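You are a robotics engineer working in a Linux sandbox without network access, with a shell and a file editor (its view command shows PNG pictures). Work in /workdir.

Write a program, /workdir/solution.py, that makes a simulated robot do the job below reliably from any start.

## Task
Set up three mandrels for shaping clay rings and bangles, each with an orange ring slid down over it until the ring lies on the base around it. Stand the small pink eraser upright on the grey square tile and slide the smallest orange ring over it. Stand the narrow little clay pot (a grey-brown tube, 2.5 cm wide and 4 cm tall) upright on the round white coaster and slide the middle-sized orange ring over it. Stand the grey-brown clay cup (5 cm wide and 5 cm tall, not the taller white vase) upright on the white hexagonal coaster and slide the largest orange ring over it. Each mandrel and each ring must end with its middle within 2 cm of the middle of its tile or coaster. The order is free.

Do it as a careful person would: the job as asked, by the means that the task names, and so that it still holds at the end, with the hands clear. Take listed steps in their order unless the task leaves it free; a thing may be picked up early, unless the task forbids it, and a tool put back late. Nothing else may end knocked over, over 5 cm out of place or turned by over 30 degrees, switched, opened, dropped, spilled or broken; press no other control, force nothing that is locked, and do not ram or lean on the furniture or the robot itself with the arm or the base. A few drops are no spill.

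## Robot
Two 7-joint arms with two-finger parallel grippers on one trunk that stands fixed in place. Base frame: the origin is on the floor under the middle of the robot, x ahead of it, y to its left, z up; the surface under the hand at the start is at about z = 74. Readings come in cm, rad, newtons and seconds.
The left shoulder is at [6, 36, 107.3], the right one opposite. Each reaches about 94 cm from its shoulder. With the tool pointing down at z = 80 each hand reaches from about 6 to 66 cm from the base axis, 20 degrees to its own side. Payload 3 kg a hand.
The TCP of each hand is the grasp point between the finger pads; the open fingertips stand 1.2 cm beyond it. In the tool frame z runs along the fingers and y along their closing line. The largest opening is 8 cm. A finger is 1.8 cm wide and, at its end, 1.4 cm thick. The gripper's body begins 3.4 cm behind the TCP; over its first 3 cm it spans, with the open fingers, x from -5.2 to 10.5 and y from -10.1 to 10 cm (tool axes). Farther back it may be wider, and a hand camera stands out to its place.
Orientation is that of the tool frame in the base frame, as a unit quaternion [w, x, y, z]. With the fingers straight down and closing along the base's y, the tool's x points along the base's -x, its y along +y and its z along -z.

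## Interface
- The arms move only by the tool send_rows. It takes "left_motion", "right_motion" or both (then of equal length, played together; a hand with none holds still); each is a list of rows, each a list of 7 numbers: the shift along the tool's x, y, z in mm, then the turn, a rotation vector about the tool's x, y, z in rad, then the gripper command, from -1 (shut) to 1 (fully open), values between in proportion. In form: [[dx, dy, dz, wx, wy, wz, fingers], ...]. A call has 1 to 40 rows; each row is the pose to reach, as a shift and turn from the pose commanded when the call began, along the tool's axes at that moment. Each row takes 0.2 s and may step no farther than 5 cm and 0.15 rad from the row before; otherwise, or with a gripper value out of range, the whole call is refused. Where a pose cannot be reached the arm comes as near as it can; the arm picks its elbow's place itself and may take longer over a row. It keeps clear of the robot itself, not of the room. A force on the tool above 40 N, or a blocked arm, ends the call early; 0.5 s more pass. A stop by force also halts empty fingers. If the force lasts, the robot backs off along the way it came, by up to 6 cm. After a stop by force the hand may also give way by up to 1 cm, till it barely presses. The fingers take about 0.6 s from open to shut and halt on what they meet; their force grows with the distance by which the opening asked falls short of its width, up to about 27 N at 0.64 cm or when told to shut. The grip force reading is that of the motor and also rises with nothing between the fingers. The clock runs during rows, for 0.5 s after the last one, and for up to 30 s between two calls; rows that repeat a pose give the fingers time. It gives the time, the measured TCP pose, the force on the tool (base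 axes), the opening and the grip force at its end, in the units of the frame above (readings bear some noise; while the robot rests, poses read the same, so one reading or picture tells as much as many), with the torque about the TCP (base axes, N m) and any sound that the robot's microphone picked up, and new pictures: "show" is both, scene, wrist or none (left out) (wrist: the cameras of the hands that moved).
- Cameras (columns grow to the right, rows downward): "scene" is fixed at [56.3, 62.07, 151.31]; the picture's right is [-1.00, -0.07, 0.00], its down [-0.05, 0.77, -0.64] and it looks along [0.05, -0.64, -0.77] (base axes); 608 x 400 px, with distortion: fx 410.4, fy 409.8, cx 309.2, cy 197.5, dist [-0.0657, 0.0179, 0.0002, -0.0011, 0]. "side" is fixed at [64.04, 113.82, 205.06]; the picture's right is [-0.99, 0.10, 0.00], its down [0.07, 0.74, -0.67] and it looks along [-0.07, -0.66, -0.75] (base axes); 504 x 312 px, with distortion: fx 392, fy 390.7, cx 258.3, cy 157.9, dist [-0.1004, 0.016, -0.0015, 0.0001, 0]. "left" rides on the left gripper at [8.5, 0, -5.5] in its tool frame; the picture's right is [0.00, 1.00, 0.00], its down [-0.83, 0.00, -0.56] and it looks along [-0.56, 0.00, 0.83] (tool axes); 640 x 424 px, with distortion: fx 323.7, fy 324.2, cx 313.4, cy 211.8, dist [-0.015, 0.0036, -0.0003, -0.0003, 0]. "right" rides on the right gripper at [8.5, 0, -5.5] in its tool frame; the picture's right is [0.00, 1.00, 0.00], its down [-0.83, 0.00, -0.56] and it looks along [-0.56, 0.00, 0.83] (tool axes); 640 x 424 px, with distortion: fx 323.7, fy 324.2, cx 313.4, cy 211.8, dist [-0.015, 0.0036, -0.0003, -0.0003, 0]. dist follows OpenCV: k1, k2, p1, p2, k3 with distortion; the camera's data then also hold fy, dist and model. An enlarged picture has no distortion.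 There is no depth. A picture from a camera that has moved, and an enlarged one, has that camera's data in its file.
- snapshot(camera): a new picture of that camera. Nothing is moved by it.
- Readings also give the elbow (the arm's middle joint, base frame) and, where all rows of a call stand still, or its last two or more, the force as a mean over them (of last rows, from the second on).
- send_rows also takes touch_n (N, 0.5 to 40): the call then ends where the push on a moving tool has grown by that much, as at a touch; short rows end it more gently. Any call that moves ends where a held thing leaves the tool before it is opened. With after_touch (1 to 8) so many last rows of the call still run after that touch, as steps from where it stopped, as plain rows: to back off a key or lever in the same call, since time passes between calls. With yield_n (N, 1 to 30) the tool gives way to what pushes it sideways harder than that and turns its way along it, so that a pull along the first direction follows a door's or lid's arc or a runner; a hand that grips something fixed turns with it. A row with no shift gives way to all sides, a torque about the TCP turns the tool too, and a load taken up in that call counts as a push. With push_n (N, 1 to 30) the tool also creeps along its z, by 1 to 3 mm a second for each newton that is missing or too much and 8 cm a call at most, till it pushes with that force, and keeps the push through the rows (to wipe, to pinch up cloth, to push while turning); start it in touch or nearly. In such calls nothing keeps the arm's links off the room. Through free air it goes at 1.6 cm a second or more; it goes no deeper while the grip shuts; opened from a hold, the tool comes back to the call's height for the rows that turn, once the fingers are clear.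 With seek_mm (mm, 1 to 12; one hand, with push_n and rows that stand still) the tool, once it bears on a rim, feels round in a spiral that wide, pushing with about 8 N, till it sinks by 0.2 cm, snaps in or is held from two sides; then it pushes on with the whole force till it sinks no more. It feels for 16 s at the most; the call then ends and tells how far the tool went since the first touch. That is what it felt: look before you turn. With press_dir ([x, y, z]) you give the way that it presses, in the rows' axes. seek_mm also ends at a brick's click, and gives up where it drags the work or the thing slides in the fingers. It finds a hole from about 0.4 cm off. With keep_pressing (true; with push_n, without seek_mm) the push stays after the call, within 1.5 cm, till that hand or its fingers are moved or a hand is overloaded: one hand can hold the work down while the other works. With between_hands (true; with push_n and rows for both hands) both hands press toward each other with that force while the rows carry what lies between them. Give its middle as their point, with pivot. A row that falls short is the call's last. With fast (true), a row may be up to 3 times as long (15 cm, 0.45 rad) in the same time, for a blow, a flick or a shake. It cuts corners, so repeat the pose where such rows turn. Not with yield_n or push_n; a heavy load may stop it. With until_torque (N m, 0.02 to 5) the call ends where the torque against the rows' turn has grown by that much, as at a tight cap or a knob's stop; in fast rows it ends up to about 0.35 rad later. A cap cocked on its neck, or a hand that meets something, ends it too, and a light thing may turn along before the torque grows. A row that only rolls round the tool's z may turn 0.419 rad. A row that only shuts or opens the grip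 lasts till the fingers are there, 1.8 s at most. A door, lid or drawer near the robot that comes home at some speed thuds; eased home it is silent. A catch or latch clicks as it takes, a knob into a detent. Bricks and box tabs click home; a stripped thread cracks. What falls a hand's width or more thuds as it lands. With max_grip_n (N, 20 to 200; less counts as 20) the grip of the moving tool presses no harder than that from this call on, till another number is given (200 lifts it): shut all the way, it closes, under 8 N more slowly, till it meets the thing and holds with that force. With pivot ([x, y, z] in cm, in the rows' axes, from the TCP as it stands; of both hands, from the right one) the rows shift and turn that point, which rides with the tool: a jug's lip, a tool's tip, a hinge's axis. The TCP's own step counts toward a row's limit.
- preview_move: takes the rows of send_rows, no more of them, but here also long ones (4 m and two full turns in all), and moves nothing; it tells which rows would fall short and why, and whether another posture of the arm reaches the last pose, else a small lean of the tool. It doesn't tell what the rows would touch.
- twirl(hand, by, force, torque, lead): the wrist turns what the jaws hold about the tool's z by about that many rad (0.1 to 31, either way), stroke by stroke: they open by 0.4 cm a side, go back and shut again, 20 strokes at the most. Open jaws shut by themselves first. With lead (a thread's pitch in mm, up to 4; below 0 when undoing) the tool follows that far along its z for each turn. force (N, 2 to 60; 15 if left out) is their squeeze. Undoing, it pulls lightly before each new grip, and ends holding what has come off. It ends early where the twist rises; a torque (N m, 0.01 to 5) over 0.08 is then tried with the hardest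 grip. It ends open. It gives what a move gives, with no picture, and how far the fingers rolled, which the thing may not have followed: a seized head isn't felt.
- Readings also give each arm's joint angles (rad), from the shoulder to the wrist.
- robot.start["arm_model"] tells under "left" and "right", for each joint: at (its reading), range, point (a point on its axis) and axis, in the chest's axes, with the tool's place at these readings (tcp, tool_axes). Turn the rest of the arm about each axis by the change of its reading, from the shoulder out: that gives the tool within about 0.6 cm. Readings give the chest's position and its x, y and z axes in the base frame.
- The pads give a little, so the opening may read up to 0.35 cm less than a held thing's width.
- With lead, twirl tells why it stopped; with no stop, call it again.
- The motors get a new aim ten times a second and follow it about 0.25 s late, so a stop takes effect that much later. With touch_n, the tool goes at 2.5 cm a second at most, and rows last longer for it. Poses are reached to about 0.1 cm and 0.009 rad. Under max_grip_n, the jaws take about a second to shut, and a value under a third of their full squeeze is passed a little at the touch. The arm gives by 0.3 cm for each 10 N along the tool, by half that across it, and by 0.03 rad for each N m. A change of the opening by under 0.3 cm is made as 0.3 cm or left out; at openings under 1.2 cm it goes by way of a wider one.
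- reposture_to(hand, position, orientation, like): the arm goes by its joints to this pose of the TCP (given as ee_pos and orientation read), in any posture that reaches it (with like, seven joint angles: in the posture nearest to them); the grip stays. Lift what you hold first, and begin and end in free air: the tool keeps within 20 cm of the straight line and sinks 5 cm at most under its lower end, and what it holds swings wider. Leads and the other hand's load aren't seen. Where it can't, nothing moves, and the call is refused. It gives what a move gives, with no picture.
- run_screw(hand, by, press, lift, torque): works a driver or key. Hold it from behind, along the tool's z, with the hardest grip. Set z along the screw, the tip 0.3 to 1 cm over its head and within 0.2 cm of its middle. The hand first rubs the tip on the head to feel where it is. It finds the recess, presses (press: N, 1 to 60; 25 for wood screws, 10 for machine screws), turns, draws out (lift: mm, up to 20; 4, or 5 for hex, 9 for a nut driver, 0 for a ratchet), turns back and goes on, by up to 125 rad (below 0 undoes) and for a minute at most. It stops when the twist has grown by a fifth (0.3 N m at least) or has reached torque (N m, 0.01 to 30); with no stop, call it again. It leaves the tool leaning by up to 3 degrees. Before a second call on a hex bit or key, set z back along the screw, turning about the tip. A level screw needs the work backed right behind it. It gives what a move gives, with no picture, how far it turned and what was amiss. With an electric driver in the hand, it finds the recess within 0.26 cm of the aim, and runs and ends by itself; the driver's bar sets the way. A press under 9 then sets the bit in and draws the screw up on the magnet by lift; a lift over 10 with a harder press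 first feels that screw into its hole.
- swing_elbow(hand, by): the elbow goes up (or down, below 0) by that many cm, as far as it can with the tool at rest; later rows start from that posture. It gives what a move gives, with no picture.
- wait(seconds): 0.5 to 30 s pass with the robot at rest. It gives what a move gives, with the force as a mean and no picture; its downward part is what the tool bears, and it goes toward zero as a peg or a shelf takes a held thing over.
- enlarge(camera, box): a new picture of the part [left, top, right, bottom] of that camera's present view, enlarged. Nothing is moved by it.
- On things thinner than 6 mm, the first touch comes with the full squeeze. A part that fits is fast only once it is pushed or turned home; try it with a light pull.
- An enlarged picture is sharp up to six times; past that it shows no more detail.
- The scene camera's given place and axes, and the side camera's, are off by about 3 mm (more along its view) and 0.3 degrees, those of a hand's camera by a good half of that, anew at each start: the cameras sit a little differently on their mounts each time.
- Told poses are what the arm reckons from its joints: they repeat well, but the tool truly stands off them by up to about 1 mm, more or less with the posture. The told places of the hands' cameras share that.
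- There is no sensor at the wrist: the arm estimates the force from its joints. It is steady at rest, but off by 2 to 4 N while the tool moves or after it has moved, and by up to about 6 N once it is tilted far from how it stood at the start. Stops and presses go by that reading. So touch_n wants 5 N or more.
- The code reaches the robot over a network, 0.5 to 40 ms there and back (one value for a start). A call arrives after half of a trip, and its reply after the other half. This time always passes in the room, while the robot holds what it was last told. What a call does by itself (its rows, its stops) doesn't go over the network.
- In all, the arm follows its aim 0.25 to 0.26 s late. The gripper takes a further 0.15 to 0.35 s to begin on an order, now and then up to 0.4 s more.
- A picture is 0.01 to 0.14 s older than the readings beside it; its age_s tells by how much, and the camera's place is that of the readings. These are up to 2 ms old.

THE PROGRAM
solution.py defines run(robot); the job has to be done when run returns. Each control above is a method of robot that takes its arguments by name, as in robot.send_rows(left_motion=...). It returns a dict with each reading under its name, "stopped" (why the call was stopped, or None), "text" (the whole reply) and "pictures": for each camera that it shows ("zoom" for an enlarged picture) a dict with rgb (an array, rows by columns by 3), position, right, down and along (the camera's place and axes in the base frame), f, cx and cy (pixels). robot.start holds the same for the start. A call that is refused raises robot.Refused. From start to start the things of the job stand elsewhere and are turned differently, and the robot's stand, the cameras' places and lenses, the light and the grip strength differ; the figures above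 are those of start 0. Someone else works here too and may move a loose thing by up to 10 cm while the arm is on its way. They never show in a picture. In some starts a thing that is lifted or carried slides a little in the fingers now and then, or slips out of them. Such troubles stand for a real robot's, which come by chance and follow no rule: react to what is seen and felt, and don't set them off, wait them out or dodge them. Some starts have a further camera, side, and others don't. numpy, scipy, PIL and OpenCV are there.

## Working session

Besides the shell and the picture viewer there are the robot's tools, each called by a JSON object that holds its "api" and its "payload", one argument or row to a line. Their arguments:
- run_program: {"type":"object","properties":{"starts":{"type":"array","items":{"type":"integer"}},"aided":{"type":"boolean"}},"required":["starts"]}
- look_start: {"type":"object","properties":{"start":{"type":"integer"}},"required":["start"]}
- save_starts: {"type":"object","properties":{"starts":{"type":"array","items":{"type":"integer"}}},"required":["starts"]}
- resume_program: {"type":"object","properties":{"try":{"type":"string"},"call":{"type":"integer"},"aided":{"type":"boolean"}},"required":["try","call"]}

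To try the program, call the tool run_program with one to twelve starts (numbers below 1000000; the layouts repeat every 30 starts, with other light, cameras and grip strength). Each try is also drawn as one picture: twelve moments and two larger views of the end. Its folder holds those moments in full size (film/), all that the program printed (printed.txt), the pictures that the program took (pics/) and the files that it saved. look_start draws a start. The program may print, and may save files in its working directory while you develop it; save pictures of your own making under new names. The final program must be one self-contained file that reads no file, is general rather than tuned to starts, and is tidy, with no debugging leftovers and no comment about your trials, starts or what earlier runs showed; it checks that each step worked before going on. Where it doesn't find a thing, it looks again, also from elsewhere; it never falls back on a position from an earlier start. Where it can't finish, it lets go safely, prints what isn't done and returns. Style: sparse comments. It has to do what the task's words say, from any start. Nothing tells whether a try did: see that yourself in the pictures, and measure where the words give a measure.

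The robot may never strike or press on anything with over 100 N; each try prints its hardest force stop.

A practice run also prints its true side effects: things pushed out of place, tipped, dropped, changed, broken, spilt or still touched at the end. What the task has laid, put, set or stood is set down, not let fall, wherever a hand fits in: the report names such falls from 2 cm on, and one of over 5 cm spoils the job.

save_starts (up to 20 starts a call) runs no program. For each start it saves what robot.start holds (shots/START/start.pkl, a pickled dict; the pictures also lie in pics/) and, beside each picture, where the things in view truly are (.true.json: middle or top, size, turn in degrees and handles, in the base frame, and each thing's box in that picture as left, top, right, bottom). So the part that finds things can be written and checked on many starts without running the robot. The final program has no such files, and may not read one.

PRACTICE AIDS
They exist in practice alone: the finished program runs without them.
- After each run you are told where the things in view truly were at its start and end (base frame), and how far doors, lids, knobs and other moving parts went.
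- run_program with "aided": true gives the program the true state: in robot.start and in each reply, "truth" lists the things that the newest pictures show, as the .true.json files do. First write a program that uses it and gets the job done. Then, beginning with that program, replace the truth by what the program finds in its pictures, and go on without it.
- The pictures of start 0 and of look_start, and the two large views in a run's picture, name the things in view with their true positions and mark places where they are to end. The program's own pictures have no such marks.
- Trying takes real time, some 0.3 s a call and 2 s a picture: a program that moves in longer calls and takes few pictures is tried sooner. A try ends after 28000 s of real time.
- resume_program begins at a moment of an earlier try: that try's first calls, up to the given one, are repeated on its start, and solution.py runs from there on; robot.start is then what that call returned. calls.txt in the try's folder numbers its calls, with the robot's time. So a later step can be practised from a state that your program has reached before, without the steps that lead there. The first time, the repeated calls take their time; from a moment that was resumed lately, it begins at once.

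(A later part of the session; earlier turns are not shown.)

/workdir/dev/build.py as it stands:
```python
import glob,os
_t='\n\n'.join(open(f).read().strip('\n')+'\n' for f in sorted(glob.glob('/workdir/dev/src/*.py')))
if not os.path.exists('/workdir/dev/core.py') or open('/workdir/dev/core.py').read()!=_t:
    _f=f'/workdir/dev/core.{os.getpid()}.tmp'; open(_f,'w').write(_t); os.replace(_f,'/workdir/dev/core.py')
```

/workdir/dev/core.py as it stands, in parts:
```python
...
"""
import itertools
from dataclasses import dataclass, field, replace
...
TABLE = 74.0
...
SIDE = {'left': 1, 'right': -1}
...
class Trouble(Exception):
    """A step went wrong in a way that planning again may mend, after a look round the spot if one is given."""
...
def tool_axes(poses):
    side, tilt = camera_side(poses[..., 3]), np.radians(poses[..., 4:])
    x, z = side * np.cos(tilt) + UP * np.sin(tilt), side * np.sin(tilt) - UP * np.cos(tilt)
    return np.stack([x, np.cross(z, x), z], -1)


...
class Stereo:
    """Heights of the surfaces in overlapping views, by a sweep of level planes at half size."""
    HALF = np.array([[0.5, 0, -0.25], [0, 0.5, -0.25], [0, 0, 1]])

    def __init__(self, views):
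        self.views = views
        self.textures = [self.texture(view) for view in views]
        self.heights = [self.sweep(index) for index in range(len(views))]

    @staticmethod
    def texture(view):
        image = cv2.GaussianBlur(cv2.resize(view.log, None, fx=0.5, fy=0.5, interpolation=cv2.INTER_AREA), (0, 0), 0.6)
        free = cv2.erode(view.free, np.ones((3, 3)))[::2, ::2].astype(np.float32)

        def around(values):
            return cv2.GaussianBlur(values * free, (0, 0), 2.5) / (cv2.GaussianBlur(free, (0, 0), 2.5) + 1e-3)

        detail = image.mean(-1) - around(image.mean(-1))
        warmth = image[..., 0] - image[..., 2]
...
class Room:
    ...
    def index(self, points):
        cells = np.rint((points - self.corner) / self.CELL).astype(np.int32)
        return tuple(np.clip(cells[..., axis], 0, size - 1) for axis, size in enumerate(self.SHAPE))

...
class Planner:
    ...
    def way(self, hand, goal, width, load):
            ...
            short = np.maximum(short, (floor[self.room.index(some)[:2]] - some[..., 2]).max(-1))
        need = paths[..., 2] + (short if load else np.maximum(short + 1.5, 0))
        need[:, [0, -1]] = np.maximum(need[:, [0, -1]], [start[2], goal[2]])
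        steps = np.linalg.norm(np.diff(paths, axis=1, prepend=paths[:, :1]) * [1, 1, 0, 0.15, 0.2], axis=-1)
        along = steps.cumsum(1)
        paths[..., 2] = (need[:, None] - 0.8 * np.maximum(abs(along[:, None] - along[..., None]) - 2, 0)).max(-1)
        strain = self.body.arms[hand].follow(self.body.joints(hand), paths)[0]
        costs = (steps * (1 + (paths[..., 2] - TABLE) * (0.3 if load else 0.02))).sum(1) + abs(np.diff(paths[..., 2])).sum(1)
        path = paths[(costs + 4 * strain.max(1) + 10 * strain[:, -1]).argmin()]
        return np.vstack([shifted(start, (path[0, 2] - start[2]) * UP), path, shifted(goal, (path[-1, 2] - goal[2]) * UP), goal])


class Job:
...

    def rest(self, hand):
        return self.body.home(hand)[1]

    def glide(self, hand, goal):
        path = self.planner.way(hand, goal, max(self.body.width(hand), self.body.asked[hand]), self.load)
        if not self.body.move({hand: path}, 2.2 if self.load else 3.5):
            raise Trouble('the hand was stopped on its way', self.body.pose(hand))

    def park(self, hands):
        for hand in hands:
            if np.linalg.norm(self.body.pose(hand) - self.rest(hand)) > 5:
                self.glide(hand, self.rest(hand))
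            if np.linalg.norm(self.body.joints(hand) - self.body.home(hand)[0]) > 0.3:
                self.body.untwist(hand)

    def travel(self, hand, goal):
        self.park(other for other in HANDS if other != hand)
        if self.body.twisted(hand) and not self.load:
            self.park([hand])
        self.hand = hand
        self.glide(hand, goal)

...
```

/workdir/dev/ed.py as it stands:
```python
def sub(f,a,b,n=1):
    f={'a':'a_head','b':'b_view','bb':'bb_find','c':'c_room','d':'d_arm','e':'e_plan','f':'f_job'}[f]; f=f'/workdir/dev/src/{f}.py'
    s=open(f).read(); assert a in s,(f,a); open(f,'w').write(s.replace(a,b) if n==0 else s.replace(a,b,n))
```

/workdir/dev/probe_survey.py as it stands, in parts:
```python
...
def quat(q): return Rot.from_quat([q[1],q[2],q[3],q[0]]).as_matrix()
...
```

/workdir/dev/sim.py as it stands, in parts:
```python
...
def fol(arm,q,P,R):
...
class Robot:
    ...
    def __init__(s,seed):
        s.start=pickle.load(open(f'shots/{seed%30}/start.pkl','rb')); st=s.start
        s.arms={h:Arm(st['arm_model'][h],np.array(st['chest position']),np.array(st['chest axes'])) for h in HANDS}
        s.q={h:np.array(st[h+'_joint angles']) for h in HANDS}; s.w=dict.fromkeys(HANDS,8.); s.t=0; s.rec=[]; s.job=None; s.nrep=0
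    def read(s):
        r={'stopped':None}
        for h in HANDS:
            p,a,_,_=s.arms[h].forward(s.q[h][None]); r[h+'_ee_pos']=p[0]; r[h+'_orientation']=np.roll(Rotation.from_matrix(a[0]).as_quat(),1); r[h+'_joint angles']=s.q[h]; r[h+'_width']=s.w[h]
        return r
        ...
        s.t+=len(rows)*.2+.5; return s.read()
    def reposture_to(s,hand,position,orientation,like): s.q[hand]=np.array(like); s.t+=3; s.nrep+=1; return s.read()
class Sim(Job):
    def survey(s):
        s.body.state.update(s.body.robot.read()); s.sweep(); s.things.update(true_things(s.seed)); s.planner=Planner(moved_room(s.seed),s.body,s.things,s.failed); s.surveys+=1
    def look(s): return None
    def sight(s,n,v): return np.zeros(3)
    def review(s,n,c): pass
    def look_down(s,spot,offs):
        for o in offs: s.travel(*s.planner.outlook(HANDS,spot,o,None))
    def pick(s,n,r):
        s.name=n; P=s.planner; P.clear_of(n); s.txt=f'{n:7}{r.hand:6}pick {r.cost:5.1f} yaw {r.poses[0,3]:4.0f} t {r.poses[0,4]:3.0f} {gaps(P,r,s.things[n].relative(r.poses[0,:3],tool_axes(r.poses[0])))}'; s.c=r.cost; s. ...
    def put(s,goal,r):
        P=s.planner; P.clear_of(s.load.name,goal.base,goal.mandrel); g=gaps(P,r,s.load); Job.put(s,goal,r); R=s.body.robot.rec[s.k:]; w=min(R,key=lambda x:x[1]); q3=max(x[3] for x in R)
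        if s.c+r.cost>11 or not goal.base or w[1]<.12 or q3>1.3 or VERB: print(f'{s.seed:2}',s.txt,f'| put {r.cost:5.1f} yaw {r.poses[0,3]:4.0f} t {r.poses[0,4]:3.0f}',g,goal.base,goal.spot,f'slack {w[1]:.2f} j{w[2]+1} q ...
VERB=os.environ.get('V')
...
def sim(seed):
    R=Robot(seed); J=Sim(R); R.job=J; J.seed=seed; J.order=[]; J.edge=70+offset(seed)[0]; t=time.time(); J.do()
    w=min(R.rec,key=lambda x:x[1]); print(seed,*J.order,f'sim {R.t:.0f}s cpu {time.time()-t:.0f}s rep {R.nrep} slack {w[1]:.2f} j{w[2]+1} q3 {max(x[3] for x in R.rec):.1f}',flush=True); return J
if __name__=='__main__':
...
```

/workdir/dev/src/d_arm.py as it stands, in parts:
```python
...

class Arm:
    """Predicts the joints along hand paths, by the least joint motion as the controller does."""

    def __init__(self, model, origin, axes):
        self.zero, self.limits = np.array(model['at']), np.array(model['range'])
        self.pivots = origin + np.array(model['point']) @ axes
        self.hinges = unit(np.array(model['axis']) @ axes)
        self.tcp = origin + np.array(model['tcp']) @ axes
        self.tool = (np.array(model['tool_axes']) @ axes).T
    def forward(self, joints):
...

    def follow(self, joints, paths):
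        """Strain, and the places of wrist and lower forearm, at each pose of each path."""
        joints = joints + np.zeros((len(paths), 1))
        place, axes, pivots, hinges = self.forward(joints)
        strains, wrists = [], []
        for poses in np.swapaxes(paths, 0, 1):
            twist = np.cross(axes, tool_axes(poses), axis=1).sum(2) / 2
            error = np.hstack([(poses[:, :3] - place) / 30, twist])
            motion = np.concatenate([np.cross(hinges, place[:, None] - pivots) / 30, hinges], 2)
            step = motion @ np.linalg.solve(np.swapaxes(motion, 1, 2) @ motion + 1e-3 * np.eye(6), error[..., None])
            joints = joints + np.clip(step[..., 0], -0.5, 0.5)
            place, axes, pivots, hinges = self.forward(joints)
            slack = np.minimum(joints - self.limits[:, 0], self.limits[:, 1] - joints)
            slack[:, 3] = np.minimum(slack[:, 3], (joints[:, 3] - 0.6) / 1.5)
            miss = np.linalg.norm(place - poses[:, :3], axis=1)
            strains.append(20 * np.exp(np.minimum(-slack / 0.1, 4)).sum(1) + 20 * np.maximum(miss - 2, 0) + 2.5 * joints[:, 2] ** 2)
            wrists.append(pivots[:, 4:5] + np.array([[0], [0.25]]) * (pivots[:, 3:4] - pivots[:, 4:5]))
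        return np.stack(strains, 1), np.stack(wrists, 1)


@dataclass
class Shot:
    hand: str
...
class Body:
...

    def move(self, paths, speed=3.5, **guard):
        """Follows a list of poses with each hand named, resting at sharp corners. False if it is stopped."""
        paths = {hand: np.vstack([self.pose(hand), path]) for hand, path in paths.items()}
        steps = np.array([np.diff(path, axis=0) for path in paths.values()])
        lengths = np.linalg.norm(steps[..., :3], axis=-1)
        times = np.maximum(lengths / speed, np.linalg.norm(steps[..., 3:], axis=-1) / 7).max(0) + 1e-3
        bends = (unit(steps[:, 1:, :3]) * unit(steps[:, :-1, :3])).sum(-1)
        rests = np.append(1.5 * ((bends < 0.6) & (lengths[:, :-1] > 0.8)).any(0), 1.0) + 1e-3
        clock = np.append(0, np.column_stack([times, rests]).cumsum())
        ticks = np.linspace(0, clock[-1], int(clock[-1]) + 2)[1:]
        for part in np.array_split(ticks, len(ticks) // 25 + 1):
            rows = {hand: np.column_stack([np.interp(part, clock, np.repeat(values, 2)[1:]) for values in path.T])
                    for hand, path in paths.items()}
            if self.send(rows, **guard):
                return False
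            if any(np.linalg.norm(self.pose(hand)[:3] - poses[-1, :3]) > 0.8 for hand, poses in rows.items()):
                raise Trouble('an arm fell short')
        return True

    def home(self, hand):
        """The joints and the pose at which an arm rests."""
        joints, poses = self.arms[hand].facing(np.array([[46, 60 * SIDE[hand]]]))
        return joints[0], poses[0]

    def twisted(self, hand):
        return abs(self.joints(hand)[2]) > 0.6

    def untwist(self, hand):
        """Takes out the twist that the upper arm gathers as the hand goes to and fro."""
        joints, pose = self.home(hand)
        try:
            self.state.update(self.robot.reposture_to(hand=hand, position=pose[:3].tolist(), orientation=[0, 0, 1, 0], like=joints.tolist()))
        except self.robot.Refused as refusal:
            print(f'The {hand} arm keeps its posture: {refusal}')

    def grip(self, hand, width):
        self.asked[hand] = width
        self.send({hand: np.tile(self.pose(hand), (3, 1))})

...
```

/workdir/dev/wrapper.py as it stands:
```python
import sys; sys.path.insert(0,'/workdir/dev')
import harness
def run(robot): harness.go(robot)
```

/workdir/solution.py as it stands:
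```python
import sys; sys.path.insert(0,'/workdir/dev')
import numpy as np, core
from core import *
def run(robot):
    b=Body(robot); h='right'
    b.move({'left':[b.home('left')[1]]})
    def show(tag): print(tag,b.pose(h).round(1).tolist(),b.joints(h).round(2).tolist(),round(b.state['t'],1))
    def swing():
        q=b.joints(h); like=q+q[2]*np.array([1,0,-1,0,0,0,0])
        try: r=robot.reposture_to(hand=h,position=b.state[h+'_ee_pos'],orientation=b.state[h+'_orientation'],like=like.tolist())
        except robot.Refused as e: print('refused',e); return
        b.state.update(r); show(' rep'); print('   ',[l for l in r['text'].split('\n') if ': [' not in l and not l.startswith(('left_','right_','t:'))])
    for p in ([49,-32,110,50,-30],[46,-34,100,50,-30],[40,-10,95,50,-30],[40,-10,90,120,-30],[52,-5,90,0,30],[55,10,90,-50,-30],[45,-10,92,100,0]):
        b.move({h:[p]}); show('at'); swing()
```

```bash
cd /workdir && cp dev/wrapper.py solution.py && cp -r dev/src /tmp/src_before_A && python3 - <<'E'
import sys; sys.path.insert(0,'dev')
from ed import sub
s=open('dev/src/d_arm.py').read()
a=s.index("    def follow(self"); b=s.index("@dataclass\nclass Shot")
s=s[:a]+'''    def step(self, joints, places, axes, freedom):
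        place, tool, pivots, hinges = self.forward(joints)
        error = np.hstack([(places - place) / 30, np.cross(tool, axes, axis=1).sum(2) / 2])
        motion = np.concatenate([np.cross(hinges, place[:, None] - pivots) / 30, hinges], 2) * np.array(freedom)[:, None]
        change = motion @ np.linalg.solve(np.swapaxes(motion, 1, 2) @ motion + 1e-3 * np.eye(6), error[..., None])
        return joints + np.clip(change[..., 0], -0.5, 0.5)

    def untwisted(self, joints):
        """Joints for the same pose of the hand with the upper arm turned back toward its middle."""
        place, axes = self.forward(joints[None])[:2]
        turn = np.clip(joints[2], -0.9, 0.9) / 6 * np.array([[1, 0, -1, 0, 0, 0, 0]])
        for _ in range(6):
            joints = self.step(joints + turn, place, axes, [1, 1, 0, 1, 1, 1, 1])
        return joints[0]

    def follow(self, joints, paths):
        """Strain, and the places of wrist and lower forearm, at each pose of each path."""
        track = [joints + np.zeros((len(paths), 1))]
        for poses in np.swapaxes(paths, 0, 1):
            track.append(self.step(track[-1], poses[:, :3], tool_axes(poses), [1, 1, FREE3, 1, 1, 1, 1]))
        joints = np.stack(track[1:], 1)
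        place, _, pivots, _ = (part.reshape(paths.shape[:2] + part.shape[1:]) for part in self.forward(joints.reshape(-1, 7)))
        slack = np.minimum(joints - self.limits[:, 0], self.limits[:, 1] - joints)
        slack[..., 3] = np.minimum(slack[..., 3], (joints[..., 3] - 0.6) / 1.5)
        miss = np.linalg.norm(place - paths[..., :3], axis=-1)
        strain = 20 * np.exp(np.minimum(-slack / 0.1, 4)).sum(-1) + 20 * np.maximum(miss - 2, 0)
        return strain, pivots[:, :, 4:5] + np.array([[0], [0.25]]) * (pivots[:, :, 3:4] - pivots[:, :, 4:5])


'''+s[b:]
a=s.index("    def home(self"); b=s.index("    def grip(self")
s=s[:a]+'''    def untwist(self, hand):
        """Takes out the twist that the upper arm gathers on its way, with the hand staying where it is."""
        like = self.arms[hand].untwisted(self.joints(hand))
        with contextlib.suppress(self.robot.Refused):
            self.state.update(self.robot.reposture_to(hand=hand, position=list(self.state[hand + '_ee_pos']),
                                                      orientation=list(self.state[hand + '_orientation']), like=like.tolist()))

'''+s[b:]
s=s.replace("class Arm:","FREE3 = 0.3\n\n\nclass Arm:")
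open('dev/src/d_arm.py','w').write(s)
sub('a','import itertools','import contextlib\nimport itertools')
sub('d',"def move(self, paths, speed=3.5, **guard):","def move(self, paths, speed=3.5, free=False, **guard):")
sub('d',"len(ticks) // 25 + 1","len(ticks) // (7 if free else 25) + 1")
sub('d',"""                raise Trouble('an arm fell short')
""","""                raise Trouble('an arm fell short')
            for hand in paths:
                if free and abs(self.joints(hand)[2]) > 0.4:
                    self.untwist(hand)
""")
sub('f',"        return self.body.home(hand)[1]\n","        return np.array([48, 62 * SIDE[hand], TABLE + 34, 0.0, 0.0])\n")
sub('f',"    def rest(self, hand):","    @staticmethod\n    def rest(hand):")
sub('f',"""            if np.linalg.norm(self.body.joints(hand) - self.body.home(hand)[0]) > 0.3:
                self.body.untwist(hand)
""","")
sub('f',"""        if self.body.twisted(hand) and not self.load:
            self.park([hand])
""","")
sub('f',"2.2 if self.load else 3.5)","2.2 if self.load else 3.5, free=True)")
sub('f',", 4.5)",", 4.5, free=True)",0)
sub('e',"4 * strain.max(1) + 10 * strain[:, -1]","3 * strain.mean(1) + 4 * strain.max(1)")
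s=open('dev/sim.py').read()
a=s.index("    def reposture_to"); b=s.index("class Sim")
s=s[:a]+'''    def reposture_to(s,hand,position,orientation,like):
        s.t+=1.1; q=s.q[hand]; A=s.arms[hand]
        if abs(q[1])>.1:
            n=fol(A,np.array(like),[np.array(position)]*2,[quat(orientation)]*2)[-1]; s.q[hand]=n; s.nrep+=1
            s.dev=max(s.dev,np.linalg.norm(A.forward((q+n)[None]/2)[0][0]-position))
        return s.read()
'''+s[b:]
s=s.replace("s.nrep=0","s.nrep=0; s.dev=0").replace("rep {R.nrep}","rep {R.nrep} dev {R.dev:.1f}")
s=s.replace("if s.c+r.cost>11 or","if s.c+r.cost>float(os.environ.get('C',11)) or").replace("or not goal.base or","or")
open('dev/sim.py','w').write(s)
E
cat > dev/simall.sh <<'E'
cd /workdir; python3 dev/build.py; (python3 dev/sim.py $(seq ${1:-0} 2 ${2:-29}) > /tmp/a.txt 2>&1 & python3 dev/sim.py $(seq $((${1:-0}+1)) 2 ${2:-29}) > /tmp/b.txt 2>&1; wait); cat /tmp/a.txt /tmp/b.txt | cut -c1-170
E
C=999 bash dev/simall.sh
```

```text
0 eraL smaL potL midL cupL larL sim 171s cpu 9s rep 5 dev 2.3 slack 0.52 j4 q3 0.6
2 eraL smaL potR midL cupL larL sim 201s cpu 10s rep 6 dev 1.3 slack 0.37 j4 q3 0.6
4 eraL smaL potL midL cupL larL sim 179s cpu 9s rep 2 dev 1.6 slack 0.54 j4 q3 0.5
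6 eraL smaL potL midL cupL larL sim 176s cpu 9s rep 4 dev 1.4 slack 0.45 j4 q3 0.5
8 potL midL cupL larL eraL eraL smaL sim 198s cpu 22s rep 5 dev 2.6 slack 0.34 j4 q3 0.7
10 eraL smaL potR midL cupL larL sim 209s cpu 14s rep 6 dev 0.9 slack 0.37 j4 q3 0.5
12 potR midL cupL larL eraL eraL smaL sim 234s cpu 50s rep 11 dev 4.4 slack 0.21 j4 q3 1.1
14 eraL smaL potR midL cupL larL sim 201s cpu 10s rep 6 dev 1.3 slack 0.37 j4 q3 0.6
16 eraL smaL potR midL cupL larL sim 222s cpu 14s rep 11 dev 0.7 slack 0.21 j4 q3 0.6
18 eraL smaL potR midL cupL larL sim 211s cpu 9s rep 10 dev 1.4 slack 0.37 j4 q3 0.7
20 eraL smaL potL midL cupL larL sim 185s cpu 9s rep 3 dev 6.2 slack 0.31 j4 q3 0.8
22 eraL potL midL cupL larL smaL sim 182s cpu 28s rep 3 dev 3.8 slack 0.52 j4 q3 0.7
24 eraL eraL smaL potR midL cupL larL sim 226s cpu 15s rep 10 dev 1.5 slack 0.23 j4 q3 0.7
26 eraL smaL potR midL cupL larL sim 202s cpu 10s rep 9 dev 1.1 slack 0.23 j4 q3 0.6
28 eraL smaL potL midL cupL larL sim 176s cpu 9s rep 6 dev 2.2 slack 0.42 j4 q3 0.6
1 eraL smaL potR midL cupL larL sim 205s cpu 9s rep 7 dev 1.8 slack 0.37 j4 q3 0.6
3 eraL smaL potR midL cupL larL sim 205s cpu 9s rep 7 dev 1.8 slack 0.37 j4 q3 0.6
5 eraL smaL potR midL cupL larL sim 215s cpu 9s rep 10 dev 1.5 slack 0.37 j4 q3 0.6
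7 potL midL cupL larL eraR eraL smaR smaL sim 285s cpu 33s rep 10 dev 2.6 slack 0.32 j4 q3 0.7
9 eraR smaL potL midL cupL larL sim 195s cpu 13s rep 2 dev 2.1 slack 0.20 j4 q3 0.7
11 potL midL cupL larL eraL eraR smaR sim 222s cpu 45s rep 7 dev 1.9 slack 0.36 j4 q3 0.6
13 potR midL cupL larL eraL smaL sim 198s cpu 38s rep 7 dev 2.1 slack 0.38 j4 q3 0.6
15 eraL smaL potL midL cupL larL sim 188s cpu 12s rep 5 dev 4.3 slack 0.37 j4 q3 0.7
17 potL midL cupL larL eraL smaL sim 181s cpu 37s rep 5 dev 1.7 slack 0.50 j4 q3 0.6
19 eraL smaL potL midL cupL larL sim 187s cpu 9s rep 5 dev 1.7 slack 0.52 j4 q3 0.6
21 potR midL cupL larL eraL smaL sim 197s cpu 21s rep 4 dev 1.5 slack 0.37 j4 q3 0.5
23 eraL smaL potR midL cupL larL sim 202s cpu 12s rep 6 dev 4.3 slack 0.37 j4 q3 0.7
25 potL midL cupL larL eraR eraL smaL smaL sim 243s cpu 47s rep 7 dev 5.2 slack 0.44 j4 q3 0.9
27 eraL smaL potL midL cupL larL sim 185s cpu 9s rep 7 dev 1.5 slack 0.36 j4 q3 0.6
29 potR midL cupL larL eraL smaL sim 204s cpu 38s rep 7 dev 2.7 slack 0.37 j4 q3 0.6
```

```bash
cd /workdir && python3 - <<'E'
import sys; sys.path.insert(0,'dev')
from ed import sub
s=open('dev/src/d_arm.py').read()
a=s.index("    def untwisted(self"); b=s.index("    def follow(self")
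s=s[:a]+'''    def untwisted(self, joints):
        """Joints with the upper arm turned back as far as a straight joint move keeps the hand in its place."""
        place, axes = self.forward(joints[None])[:2]
        best = joints
        for _ in range(12):
            turned = self.step(best + joints[2] / 12 * np.array([[1, 0, -1, 0, 0, 0, 0]]), place, axes, [1, 1, 0, 1, 1, 1, 1])
            if np.linalg.norm(self.forward((joints + turned) / 2)[0] - place) > 0.5:
                break
            best = turned[0]
        return best

'''+s[b:]
s=s.replace("FREE3 = 0.3\n\n\n","").replace("FREE3","0.3")
open('dev/src/d_arm.py','w').write(s)
E
C=999 bash dev/simall.sh
```

```text
0 eraL smaL potL midL cupL larL sim 171s cpu 9s rep 3 dev 0.4 slack 0.52 j4 q3 0.7
2 eraL smaL potR midL cupL larL sim 202s cpu 9s rep 7 dev 0.5 slack 0.37 j4 q3 0.6
4 eraL smaL potL midL cupL larL sim 180s cpu 9s rep 3 dev 0.5 slack 0.54 j4 q3 0.5
6 eraL smaL potL midL cupL larL sim 176s cpu 9s rep 4 dev 0.4 slack 0.45 j4 q3 0.5
8 potL midL cupL larL eraL eraL smaL sim 203s cpu 22s rep 8 dev 0.5 slack 0.34 j4 q3 0.7
10 eraL smaL potR midL cupL larL sim 208s cpu 13s rep 6 dev 0.5 slack 0.37 j4 q3 0.5
12 potR midL cupL larL eraL eraL smaL sim 240s cpu 48s rep 18 dev 0.5 slack 0.21 j4 q3 0.9
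14 eraL smaL potR midL cupL larL sim 202s cpu 10s rep 7 dev 0.4 slack 0.37 j4 q3 0.6
16 eraL smaL potR midL cupL larL sim 218s cpu 14s rep 8 dev 0.5 slack 0.21 j4 q3 0.6
18 eraL smaL potR midL cupL larL sim 209s cpu 10s rep 9 dev 0.5 slack 0.37 j4 q3 0.5
20 eraL smaL potL midL cupL larL sim 192s cpu 10s rep 7 dev 0.5 slack 0.31 j4 q3 0.9
22 eraL potL midL cupL larL smaL sim 183s cpu 28s rep 4 dev 0.5 slack 0.52 j4 q3 0.6
24 eraL eraL smaL potR midL cupL larL sim 228s cpu 16s rep 11 dev 0.5 slack 0.23 j4 q3 0.7
26 eraL smaL potR midL cupL larL sim 208s cpu 10s rep 13 dev 0.5 slack 0.23 j4 q3 0.6
28 eraL smaL potL midL cupL larL sim 174s cpu 10s rep 3 dev 0.5 slack 0.41 j4 q3 0.6
1 eraL smaL potR midL cupL larL sim 206s cpu 9s rep 9 dev 0.5 slack 0.37 j4 q3 0.6
3 eraL smaL potR midL cupL larL sim 206s cpu 9s rep 9 dev 0.5 slack 0.37 j4 q3 0.6
5 eraL smaL potR midL cupL larL sim 217s cpu 9s rep 11 dev 0.5 slack 0.37 j4 q3 0.6
7 potL midL cupL larL eraR eraL smaR smaL sim 289s cpu 34s rep 13 dev 0.5 slack 0.32 j4 q3 0.7
9 eraR smaL potL midL cupL larL sim 198s cpu 12s rep 5 dev 0.5 slack 0.20 j4 q3 0.7
11 potL midL cupL larL eraL eraR smaR sim 223s cpu 43s rep 8 dev 0.5 slack 0.36 j4 q3 0.5
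13 potR midL cupL larL eraL smaL sim 202s cpu 38s rep 11 dev 0.4 slack 0.38 j4 q3 0.7
15 eraL smaL potL midL cupL larL sim 192s cpu 13s rep 6 dev 0.4 slack 0.37 j4 q3 0.6
17 potL midL cupL larL eraL smaL sim 182s cpu 38s rep 6 dev 0.5 slack 0.50 j4 q3 0.7
19 eraL smaL potL midL cupL larL sim 185s cpu 10s rep 3 dev 0.4 slack 0.52 j4 q3 0.6
21 potR midL cupL larL eraL smaL sim 198s cpu 23s rep 5 dev 0.5 slack 0.37 j4 q3 0.6
23 eraL smaL potR midL cupL larL sim 211s cpu 13s rep 10 dev 0.5 slack 0.37 j4 q3 0.8
25 potL midL cupL larL eraR eraL smaL smaL sim 247s cpu 49s rep 8 dev 0.5 slack 0.44 j4 q3 0.9
27 eraL smaL potL midL cupL larL sim 184s cpu 10s rep 6 dev 0.5 slack 0.36 j4 q3 0.6
29 potR midL cupL larL eraL smaL sim 210s cpu 43s rep 10 dev 0.5 slack 0.33 j7 q3 0.9
```

{"api": "run_program", "payload": {
  "starts": [308,311,317,325],
  "aided": true
}}

```text
start 308: the program ran to its end; ended at 322 s after 202 calls; force stops 0; side effects: none; picture: runs/017_start308/film.png
truly, at the start (base frame, cm): pink eraser middle [53.8, -9.3, 75.2], turned 77.0 degrees; damp clay tile middle [61.2, -2.4, 74.3], turned 4.0 degrees; small shaping ring middle [64.6, 17.9, 75.0], turned -116.0 degrees; tall clay pot middle [38.9, 20.4, 76.1], turned 71.0 degrees; round clay coaster middle [53.0, 10.5, 74.3], turned -90.0 degrees; medium shaping ring middle [66.0, 28.0, 75.0], turned -90.0 degrees; damp clay cup middle [31.0, -1.0, 76.6], turned -90.0 degrees; hexagonal clay coaster middle [63.0, 10.0, 74.3], turned -90.0 degrees; large shaping ring middle [64.0, 37.0, 75.0], turned -90.0 degrees; near side flap middle [53.9, -12.6, 87.1], turned to 78.0 degrees (shut -90.0, open 78.0); front end flap middle [41.8, -24.1, 89.2], turned to 22.0 degrees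 (shut -90.0, open 22.0); far side flap middle [55.8, -30.7, 89.4], turned to 26.0 degrees (shut -90.0, open 26.0); back end flap middle [69.2, -21.1, 88.3], turned to 48.0 degrees (shut -90.0, open 48.0); clay crumb middle [51.6, 0.3, 74.3], turned -50.0 degrees; yellow slip cup middle [38.5, -12.1, 75.6], turned -90.0 degrees; clay chiminea middle [36.5, 28.5, 79.2], turned -106.0 degrees
truly, at the end (base frame, cm): pink eraser middle [61.2, -2.2, 75.9], turned 84.0 degrees; damp clay tile middle [61.2, -2.4, 74.3], turned 4.0 degrees; small shaping ring middle [61.2, -2.2, 75.7], turned -136.0 degrees; tall clay pot middle [53.1, 10.4, 76.7], turned 60.0 degrees; round clay coaster middle [53.0, 10.5, 74.3], turned -90.0 degrees; medium shaping ring middle [53.0, 10.4, 75.7], turned -158.0 degrees; damp clay cup middle [63.2, 10.1, 77.2], turned -9.0 degrees; hexagonal clay coaster middle [63.0, 10.0, 74.3], turned -90.0 degrees; large shaping ring middle [63.3, 10.1, 75.7], turned -64.0 degrees; art brush middle [64.0, 75.6, 86.6], turned -72.0 degrees; art brush middle [65.0, 76.3, 86.6], turned -40.0 degrees; art brush middle [65.5, 77.9, 86.6], turned 8.0 degrees; art brush middle [64.8, 79.0, 86.4], turned 5.0 degrees; rubber stamp middle [55.5, 54.5, 77.7], turned -80.0 degrees; pink sponge middle [45.0, 53.5, 75.6]; care card middle [46.5, 64.0, 74.0], its own corners [[39.9, 60.6, 74.0], [52.6, 59.8, 74.0], [53.1, 67.3, 74.0], [40.4, 68.2, 74.0]], 100% lying open
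truly, parts that move: near side flap turns from -90 (shut) to 78 (open) degrees: 78 at the start, 78 to 78 on the way, 78 at the end; front end flap turns from -90 (shut) to 22 (open) degrees: 22 at the start, 22 to 22 on the way, 22 at the end; far side flap turns from -90 (shut) to 26 (open) degrees: 26 at the start, 26 to 26 on the way, 26 at the end; back end flap turns from -90 (shut) to 48 (open) degrees: 48 at the start, 48 to 48 on the way, 48 at the end
Trying again: the hand was stopped on its way.

start 311: the program ran to its end; ended at 328 s after 198 calls; force stops 0; side effects: none; picture: runs/017_start311/film.png
truly, at the start (base frame, cm): pink eraser middle [59.2, -19.8, 75.2], turned 146.0 degrees; damp clay tile middle [67.1, -15.7, 74.3], turned -3.0 degrees; small shaping ring middle [65.1, 7.1, 75.0], turned 163.0 degrees; tall clay pot middle [41.1, 7.0, 76.1], turned 137.0 degrees; round clay coaster middle [54.4, 0.7, 74.3], turned -3.0 degrees; medium shaping ring middle [63.8, 18.9, 75.0], turned -79.0 degrees; damp clay cup middle [31.0, -11.0, 76.6], turned -90.0 degrees; hexagonal clay coaster middle [63.0, 0.0, 74.3], turned -90.0 degrees; large shaping ring middle [64.0, 27.0, 75.0], turned -90.0 degrees; near side flap middle [53.9, -22.6, 87.1], turned to 78.0 degrees (shut -90.0, open 78.0); front end flap middle [41.8, -34.1, 89.2], turned to 22.0 degrees (shut -90.0, open 22.0); far side flap middle [55.8, -40.7, 89.4], turned to 26.0 degrees (shut -90.0, open 26.0); back end flap middle [69.2, -31.1, 88.3], turned to 48.0 degrees (shut -90.0, open 48.0); ball stylus middle [52.1, 24.2, 74.5], turned -61.0 degrees; packing paper middle [63.7, -34.2, 81.2], its own corners [[63.0, -28.4, 74.4], [61.1, -37.9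, 74.4], [61.1, -38.0, 85.9], [63.5, -28.2, 86.8]], 11% lying open; cardboard box middle [54.9, -32.7, 80.2], turned -84.0 degrees
truly, at the end (base frame, cm): pink eraser middle [66.1, -14.8, 75.9], turned -116.0 degrees; damp clay tile middle [67.1, -15.7, 74.3], turned -3.0 degrees; small shaping ring middle [66.0, -14.6, 75.7], turned 164.0 degrees; tall clay pot middle [54.3, 0.9, 76.7], turned 127.0 degrees; round clay coaster middle [54.4, 0.7, 74.3], turned -3.0 degrees; medium shaping ring middle [54.2, 0.8, 75.7], turned -85.0 degrees; damp clay cup middle [62.9, 0.1, 77.2], turned -90.0 degrees; hexagonal clay coaster middle [63.0, 0.0, 74.3], turned -90.0 degrees; large shaping ring middle [62.9, 0.1, 75.7], turned -97.0 degrees; far side flap middle [55.8, -40.7, 89.4], turned to 26.0 degrees (shut -90.0, open 26.0); front end flap middle [41.8, -34.1, 89.2], turned to 22.0 degrees (shut -90.0, open 22.0); care card middle [46.5, 54.0, 74.0], its own corners [[39.9, 50.6, 74.0], [52.6, 49.8, 74.0], [53.1, 57.3, 74.0], [40.4, 58.2, 74.0]], 100% lying open; ink pad middle [58.4, 55.5, 74.7], turned -90.0 degrees; pink sponge middle [45.0, 43.5, 75.6]; ink pad lid middle [65.7, 55.5, 74.5], turned to 180.0 degrees (shut 0.0, open 180.0); clay pack middle [47.8, -33.5, 77.4], turned -85.0 degrees
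truly, parts that move: near side flap turns from -90 (shut) to 78 (open) degrees: 78 at the start, 76.4 to 78 on the way, 76.4 at the end; front end flap turns from -90 (shut) to 22 (open) degrees: 22 at the start, 22 to 22 on the way, 22 at the end; far side flap turns from -90 (shut) to 26 (open) degrees: 26 at the start, 26 to 26 on the way, 26 at the end; back end flap turns from -90 (shut) to 48 (open) degrees: 48 at the start, 48 to 48 on the way, 48 at the end; ink pad lid turns from 0 (shut) to 180 (open) degrees: 180 at the start, 180 to 180 on the way, 180 at the end

start 317: the program ran to its end; ended at 302 s after 185 calls; force stops 0; side effects: none; picture: runs/017_start317/film.png
truly, at the start (base frame, cm): pink eraser middle [55.1, -20.2, 75.2], turned 57.0 degrees; damp clay tile middle [66.4, -15.8, 74.3], turned 146.0 degrees; small shaping ring middle [68.0, 9.7, 75.0], turned 20.0 degrees; tall clay pot middle [48.9, 9.9, 76.1], turned -6.0 degrees; round clay coaster middle [58.0, 0.5, 74.3], turned -90.0 degrees; medium shaping ring middle [69.3, 18.1, 75.0], turned -130.0 degrees; damp clay cup middle [40.0, -30.9, 76.5], turned 157.0 degrees; hexagonal clay coaster middle [68.3, 2.2, 74.3], turned -3.0 degrees; large shaping ring middle [69.0, 27.0, 75.0], turned -90.0 degrees; near side flap middle [58.9, -22.6, 87.1], turned to 78.0 degrees (shut -90.0, open 78.0); back end flap middle [74.2, -31.0, 88.3], turned to 48.0 degrees (shut -90.0, open 48.0); far side flap middle [60.8, -40.7, 89.4], turned to 26.0 degrees (shut -90.0, open 26.0); front end flap middle [46.8, -34.1, 89.2], turned to 22.0 degrees (shut -90.0, open 22.0); packing paper middle [68.7, -34.2, 81.2], its own corners [[68.0, -28.4, 74.4], [66.1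, -37.9, 74.4], [66.1, -38.0, 85.9], [68.5, -28.2, 86.8]], 11% lying open; cardboard box middle [59.9, -32.7, 80.2], turned -84.0 degrees; clay pack middle [61.1, -32.5, 77.4], turned -83.0 degrees
truly, at the end (base frame, cm): pink eraser middle [66.5, -14.8, 75.9], turned 86.0 degrees; damp clay tile middle [66.4, -15.8, 74.3], turned 146.0 degrees; small shaping ring middle [66.6, -15.2, 75.7], turned 39.0 degrees; tall clay pot middle [57.5, 0.6, 76.7], turned -35.0 degrees; round clay coaster middle [58.0, 0.5, 74.3], turned -90.0 degrees; medium shaping ring middle [57.5, 0.5, 75.7], turned -140.0 degrees; damp clay cup middle [68.3, 2.1, 77.2], turned 148.0 degrees; hexagonal clay coaster middle [68.3, 2.2, 74.3], turned -3.0 degrees; large shaping ring middle [68.2, 2.1, 75.7], turned -120.0 degrees; far side flap middle [60.8, -40.9, 89.4], turned to 26.0 degrees (shut -90.0, open 26.0); clay roller middle [40.5, 63.0, 76.5], turned -90.0 degrees; front end flap middle [46.8, -34.2, 89.2], turned to 22.0 degrees (shut -90.0, open 22.0); wooden modelling spatula middle [51.5, 63.3, 74.2], turned 0.0 degrees; water bowl middle [52.5, 73.5, 76.8], turned -90.0 degrees; care card middle [51.5, 54.0, 74.0], its own corners [[44.9, 50.7, 74.0], [57.6, 49.8, 74.0], [58.1, 57.3, 74.0], [45.4, 58.2, 74.0]], 100% lying open; canvas board middle [34.5, 63.0, 74.6], turned -90.0 degrees
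truly, parts that move: near side flap turns from -90 (shut) to 78 (open) degrees: 78 at the start, 77.1 to 87.3 on the way, 77.1 at the end; back end flap turns from -90 (shut) to 48 (open) degrees: 48 at the start, 48 to 48 on the way, 48 at the end; far side flap turns from -90 (shut) to 26 (open) degrees: 26 at the start, 26 to 26 on the way, 26 at the end; front end flap turns from -90 (shut) to 22 (open) degrees: 22 at the start, 22 to 22 on the way, 22 at the end
Trying again: the hand met something on its way down.

start 325: the program ran to its end; ended at 391 s after 236 calls; force stops 0; side effects: none; picture: runs/017_start325/film.png
truly, at the start (base frame, cm): pink eraser middle [72.7, -10.7, 75.2], turned -17.0 degrees; damp clay tile middle [63.9, -13.3, 74.3], turned -42.0 degrees; small shaping ring middle [68.9, -4.5, 75.0], turned -24.0 degrees; tall clay pot middle [45.3, 14.6, 76.1], turned 6.0 degrees; round clay coaster middle [58.0, 5.5, 74.3], turned -90.0 degrees; medium shaping ring middle [71.8, 21.6, 75.0], turned 14.0 degrees; damp clay cup middle [35.5, -25.4, 76.5], turned -55.0 degrees; hexagonal clay coaster middle [67.1, 4.8, 74.3], turned -3.0 degrees; large shaping ring middle [69.0, 32.0, 75.0], turned -90.0 degrees; near side flap middle [58.9, -17.6, 87.1], turned to 78.0 degrees (shut -90.0, open 78.0); front end flap middle [46.8, -29.1, 89.2], turned to 22.0 degrees (shut -90.0, open 22.0); far side flap middle [60.8, -35.7, 89.4], turned to 26.0 degrees (shut -90.0, open 26.0); back end flap middle [74.2, -26.1, 88.3], turned to 48.0 degrees (shut -90.0, open 48.0); cardboard box middle [59.9, -27.7, 80.2], turned -84.0 degrees; clay pack middle [52.8, -28.5, 77.4], turned -85.0 degrees; clay pack middle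 [61.1, -27.5, 77.4], turned -83.0 degrees
truly, at the end (base frame, cm): pink eraser middle [63.9, -11.9, 75.9], turned -96.0 degrees; damp clay tile middle [63.9, -13.4, 74.3], turned -42.0 degrees; small shaping ring middle [63.9, -11.9, 75.7], turned 77.0 degrees; tall clay pot middle [57.9, 5.6, 76.7], turned -3.0 degrees; round clay coaster middle [58.0, 5.5, 74.3], turned -90.0 degrees; medium shaping ring middle [57.9, 5.5, 75.7], turned -17.0 degrees; damp clay cup middle [67.2, 4.8, 77.2], turned -76.0 degrees; hexagonal clay coaster middle [67.1, 4.8, 74.3], turned -3.0 degrees; large shaping ring middle [67.4, 4.7, 75.7], turned -130.0 degrees; art brush middle [69.0, 70.6, 86.6], turned -72.0 degrees; art brush middle [70.0, 71.2, 86.6], turned -40.0 degrees; art brush middle [70.5, 72.9, 86.6], turned 8.0 degrees; art brush middle [69.8, 74.0, 86.4], turned 5.0 degrees; clay roller middle [40.5, 68.0, 76.5], turned -90.0 degrees; care card middle [51.5, 59.0, 74.0], its own corners [[44.9, 55.6, 74.0], [57.6, 54.8, 74.0], [58.1, 62.3, 74.0], [45.4, 63.2, 74.0]], 100% lying open; wooden modelling spatula middle [51.5, 68.3, 74.2], turned 0.0 degrees
truly, parts that move: near side flap turns from -90 (shut) to 78 (open) degrees: 78 at the start, 78 to 78 on the way, 78 at the end; front end flap turns from -90 (shut) to 22 (open) degrees: 22 at the start, 22 to 22 on the way, 22 at the end; far side flap turns from -90 (shut) to 26 (open) degrees: 26 at the start, 26 to 26 on the way, 26 at the end; back end flap turns from -90 (shut) to 48 (open) degrees: 48 at the start, 48 to 48 on the way, 48 at the end
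```

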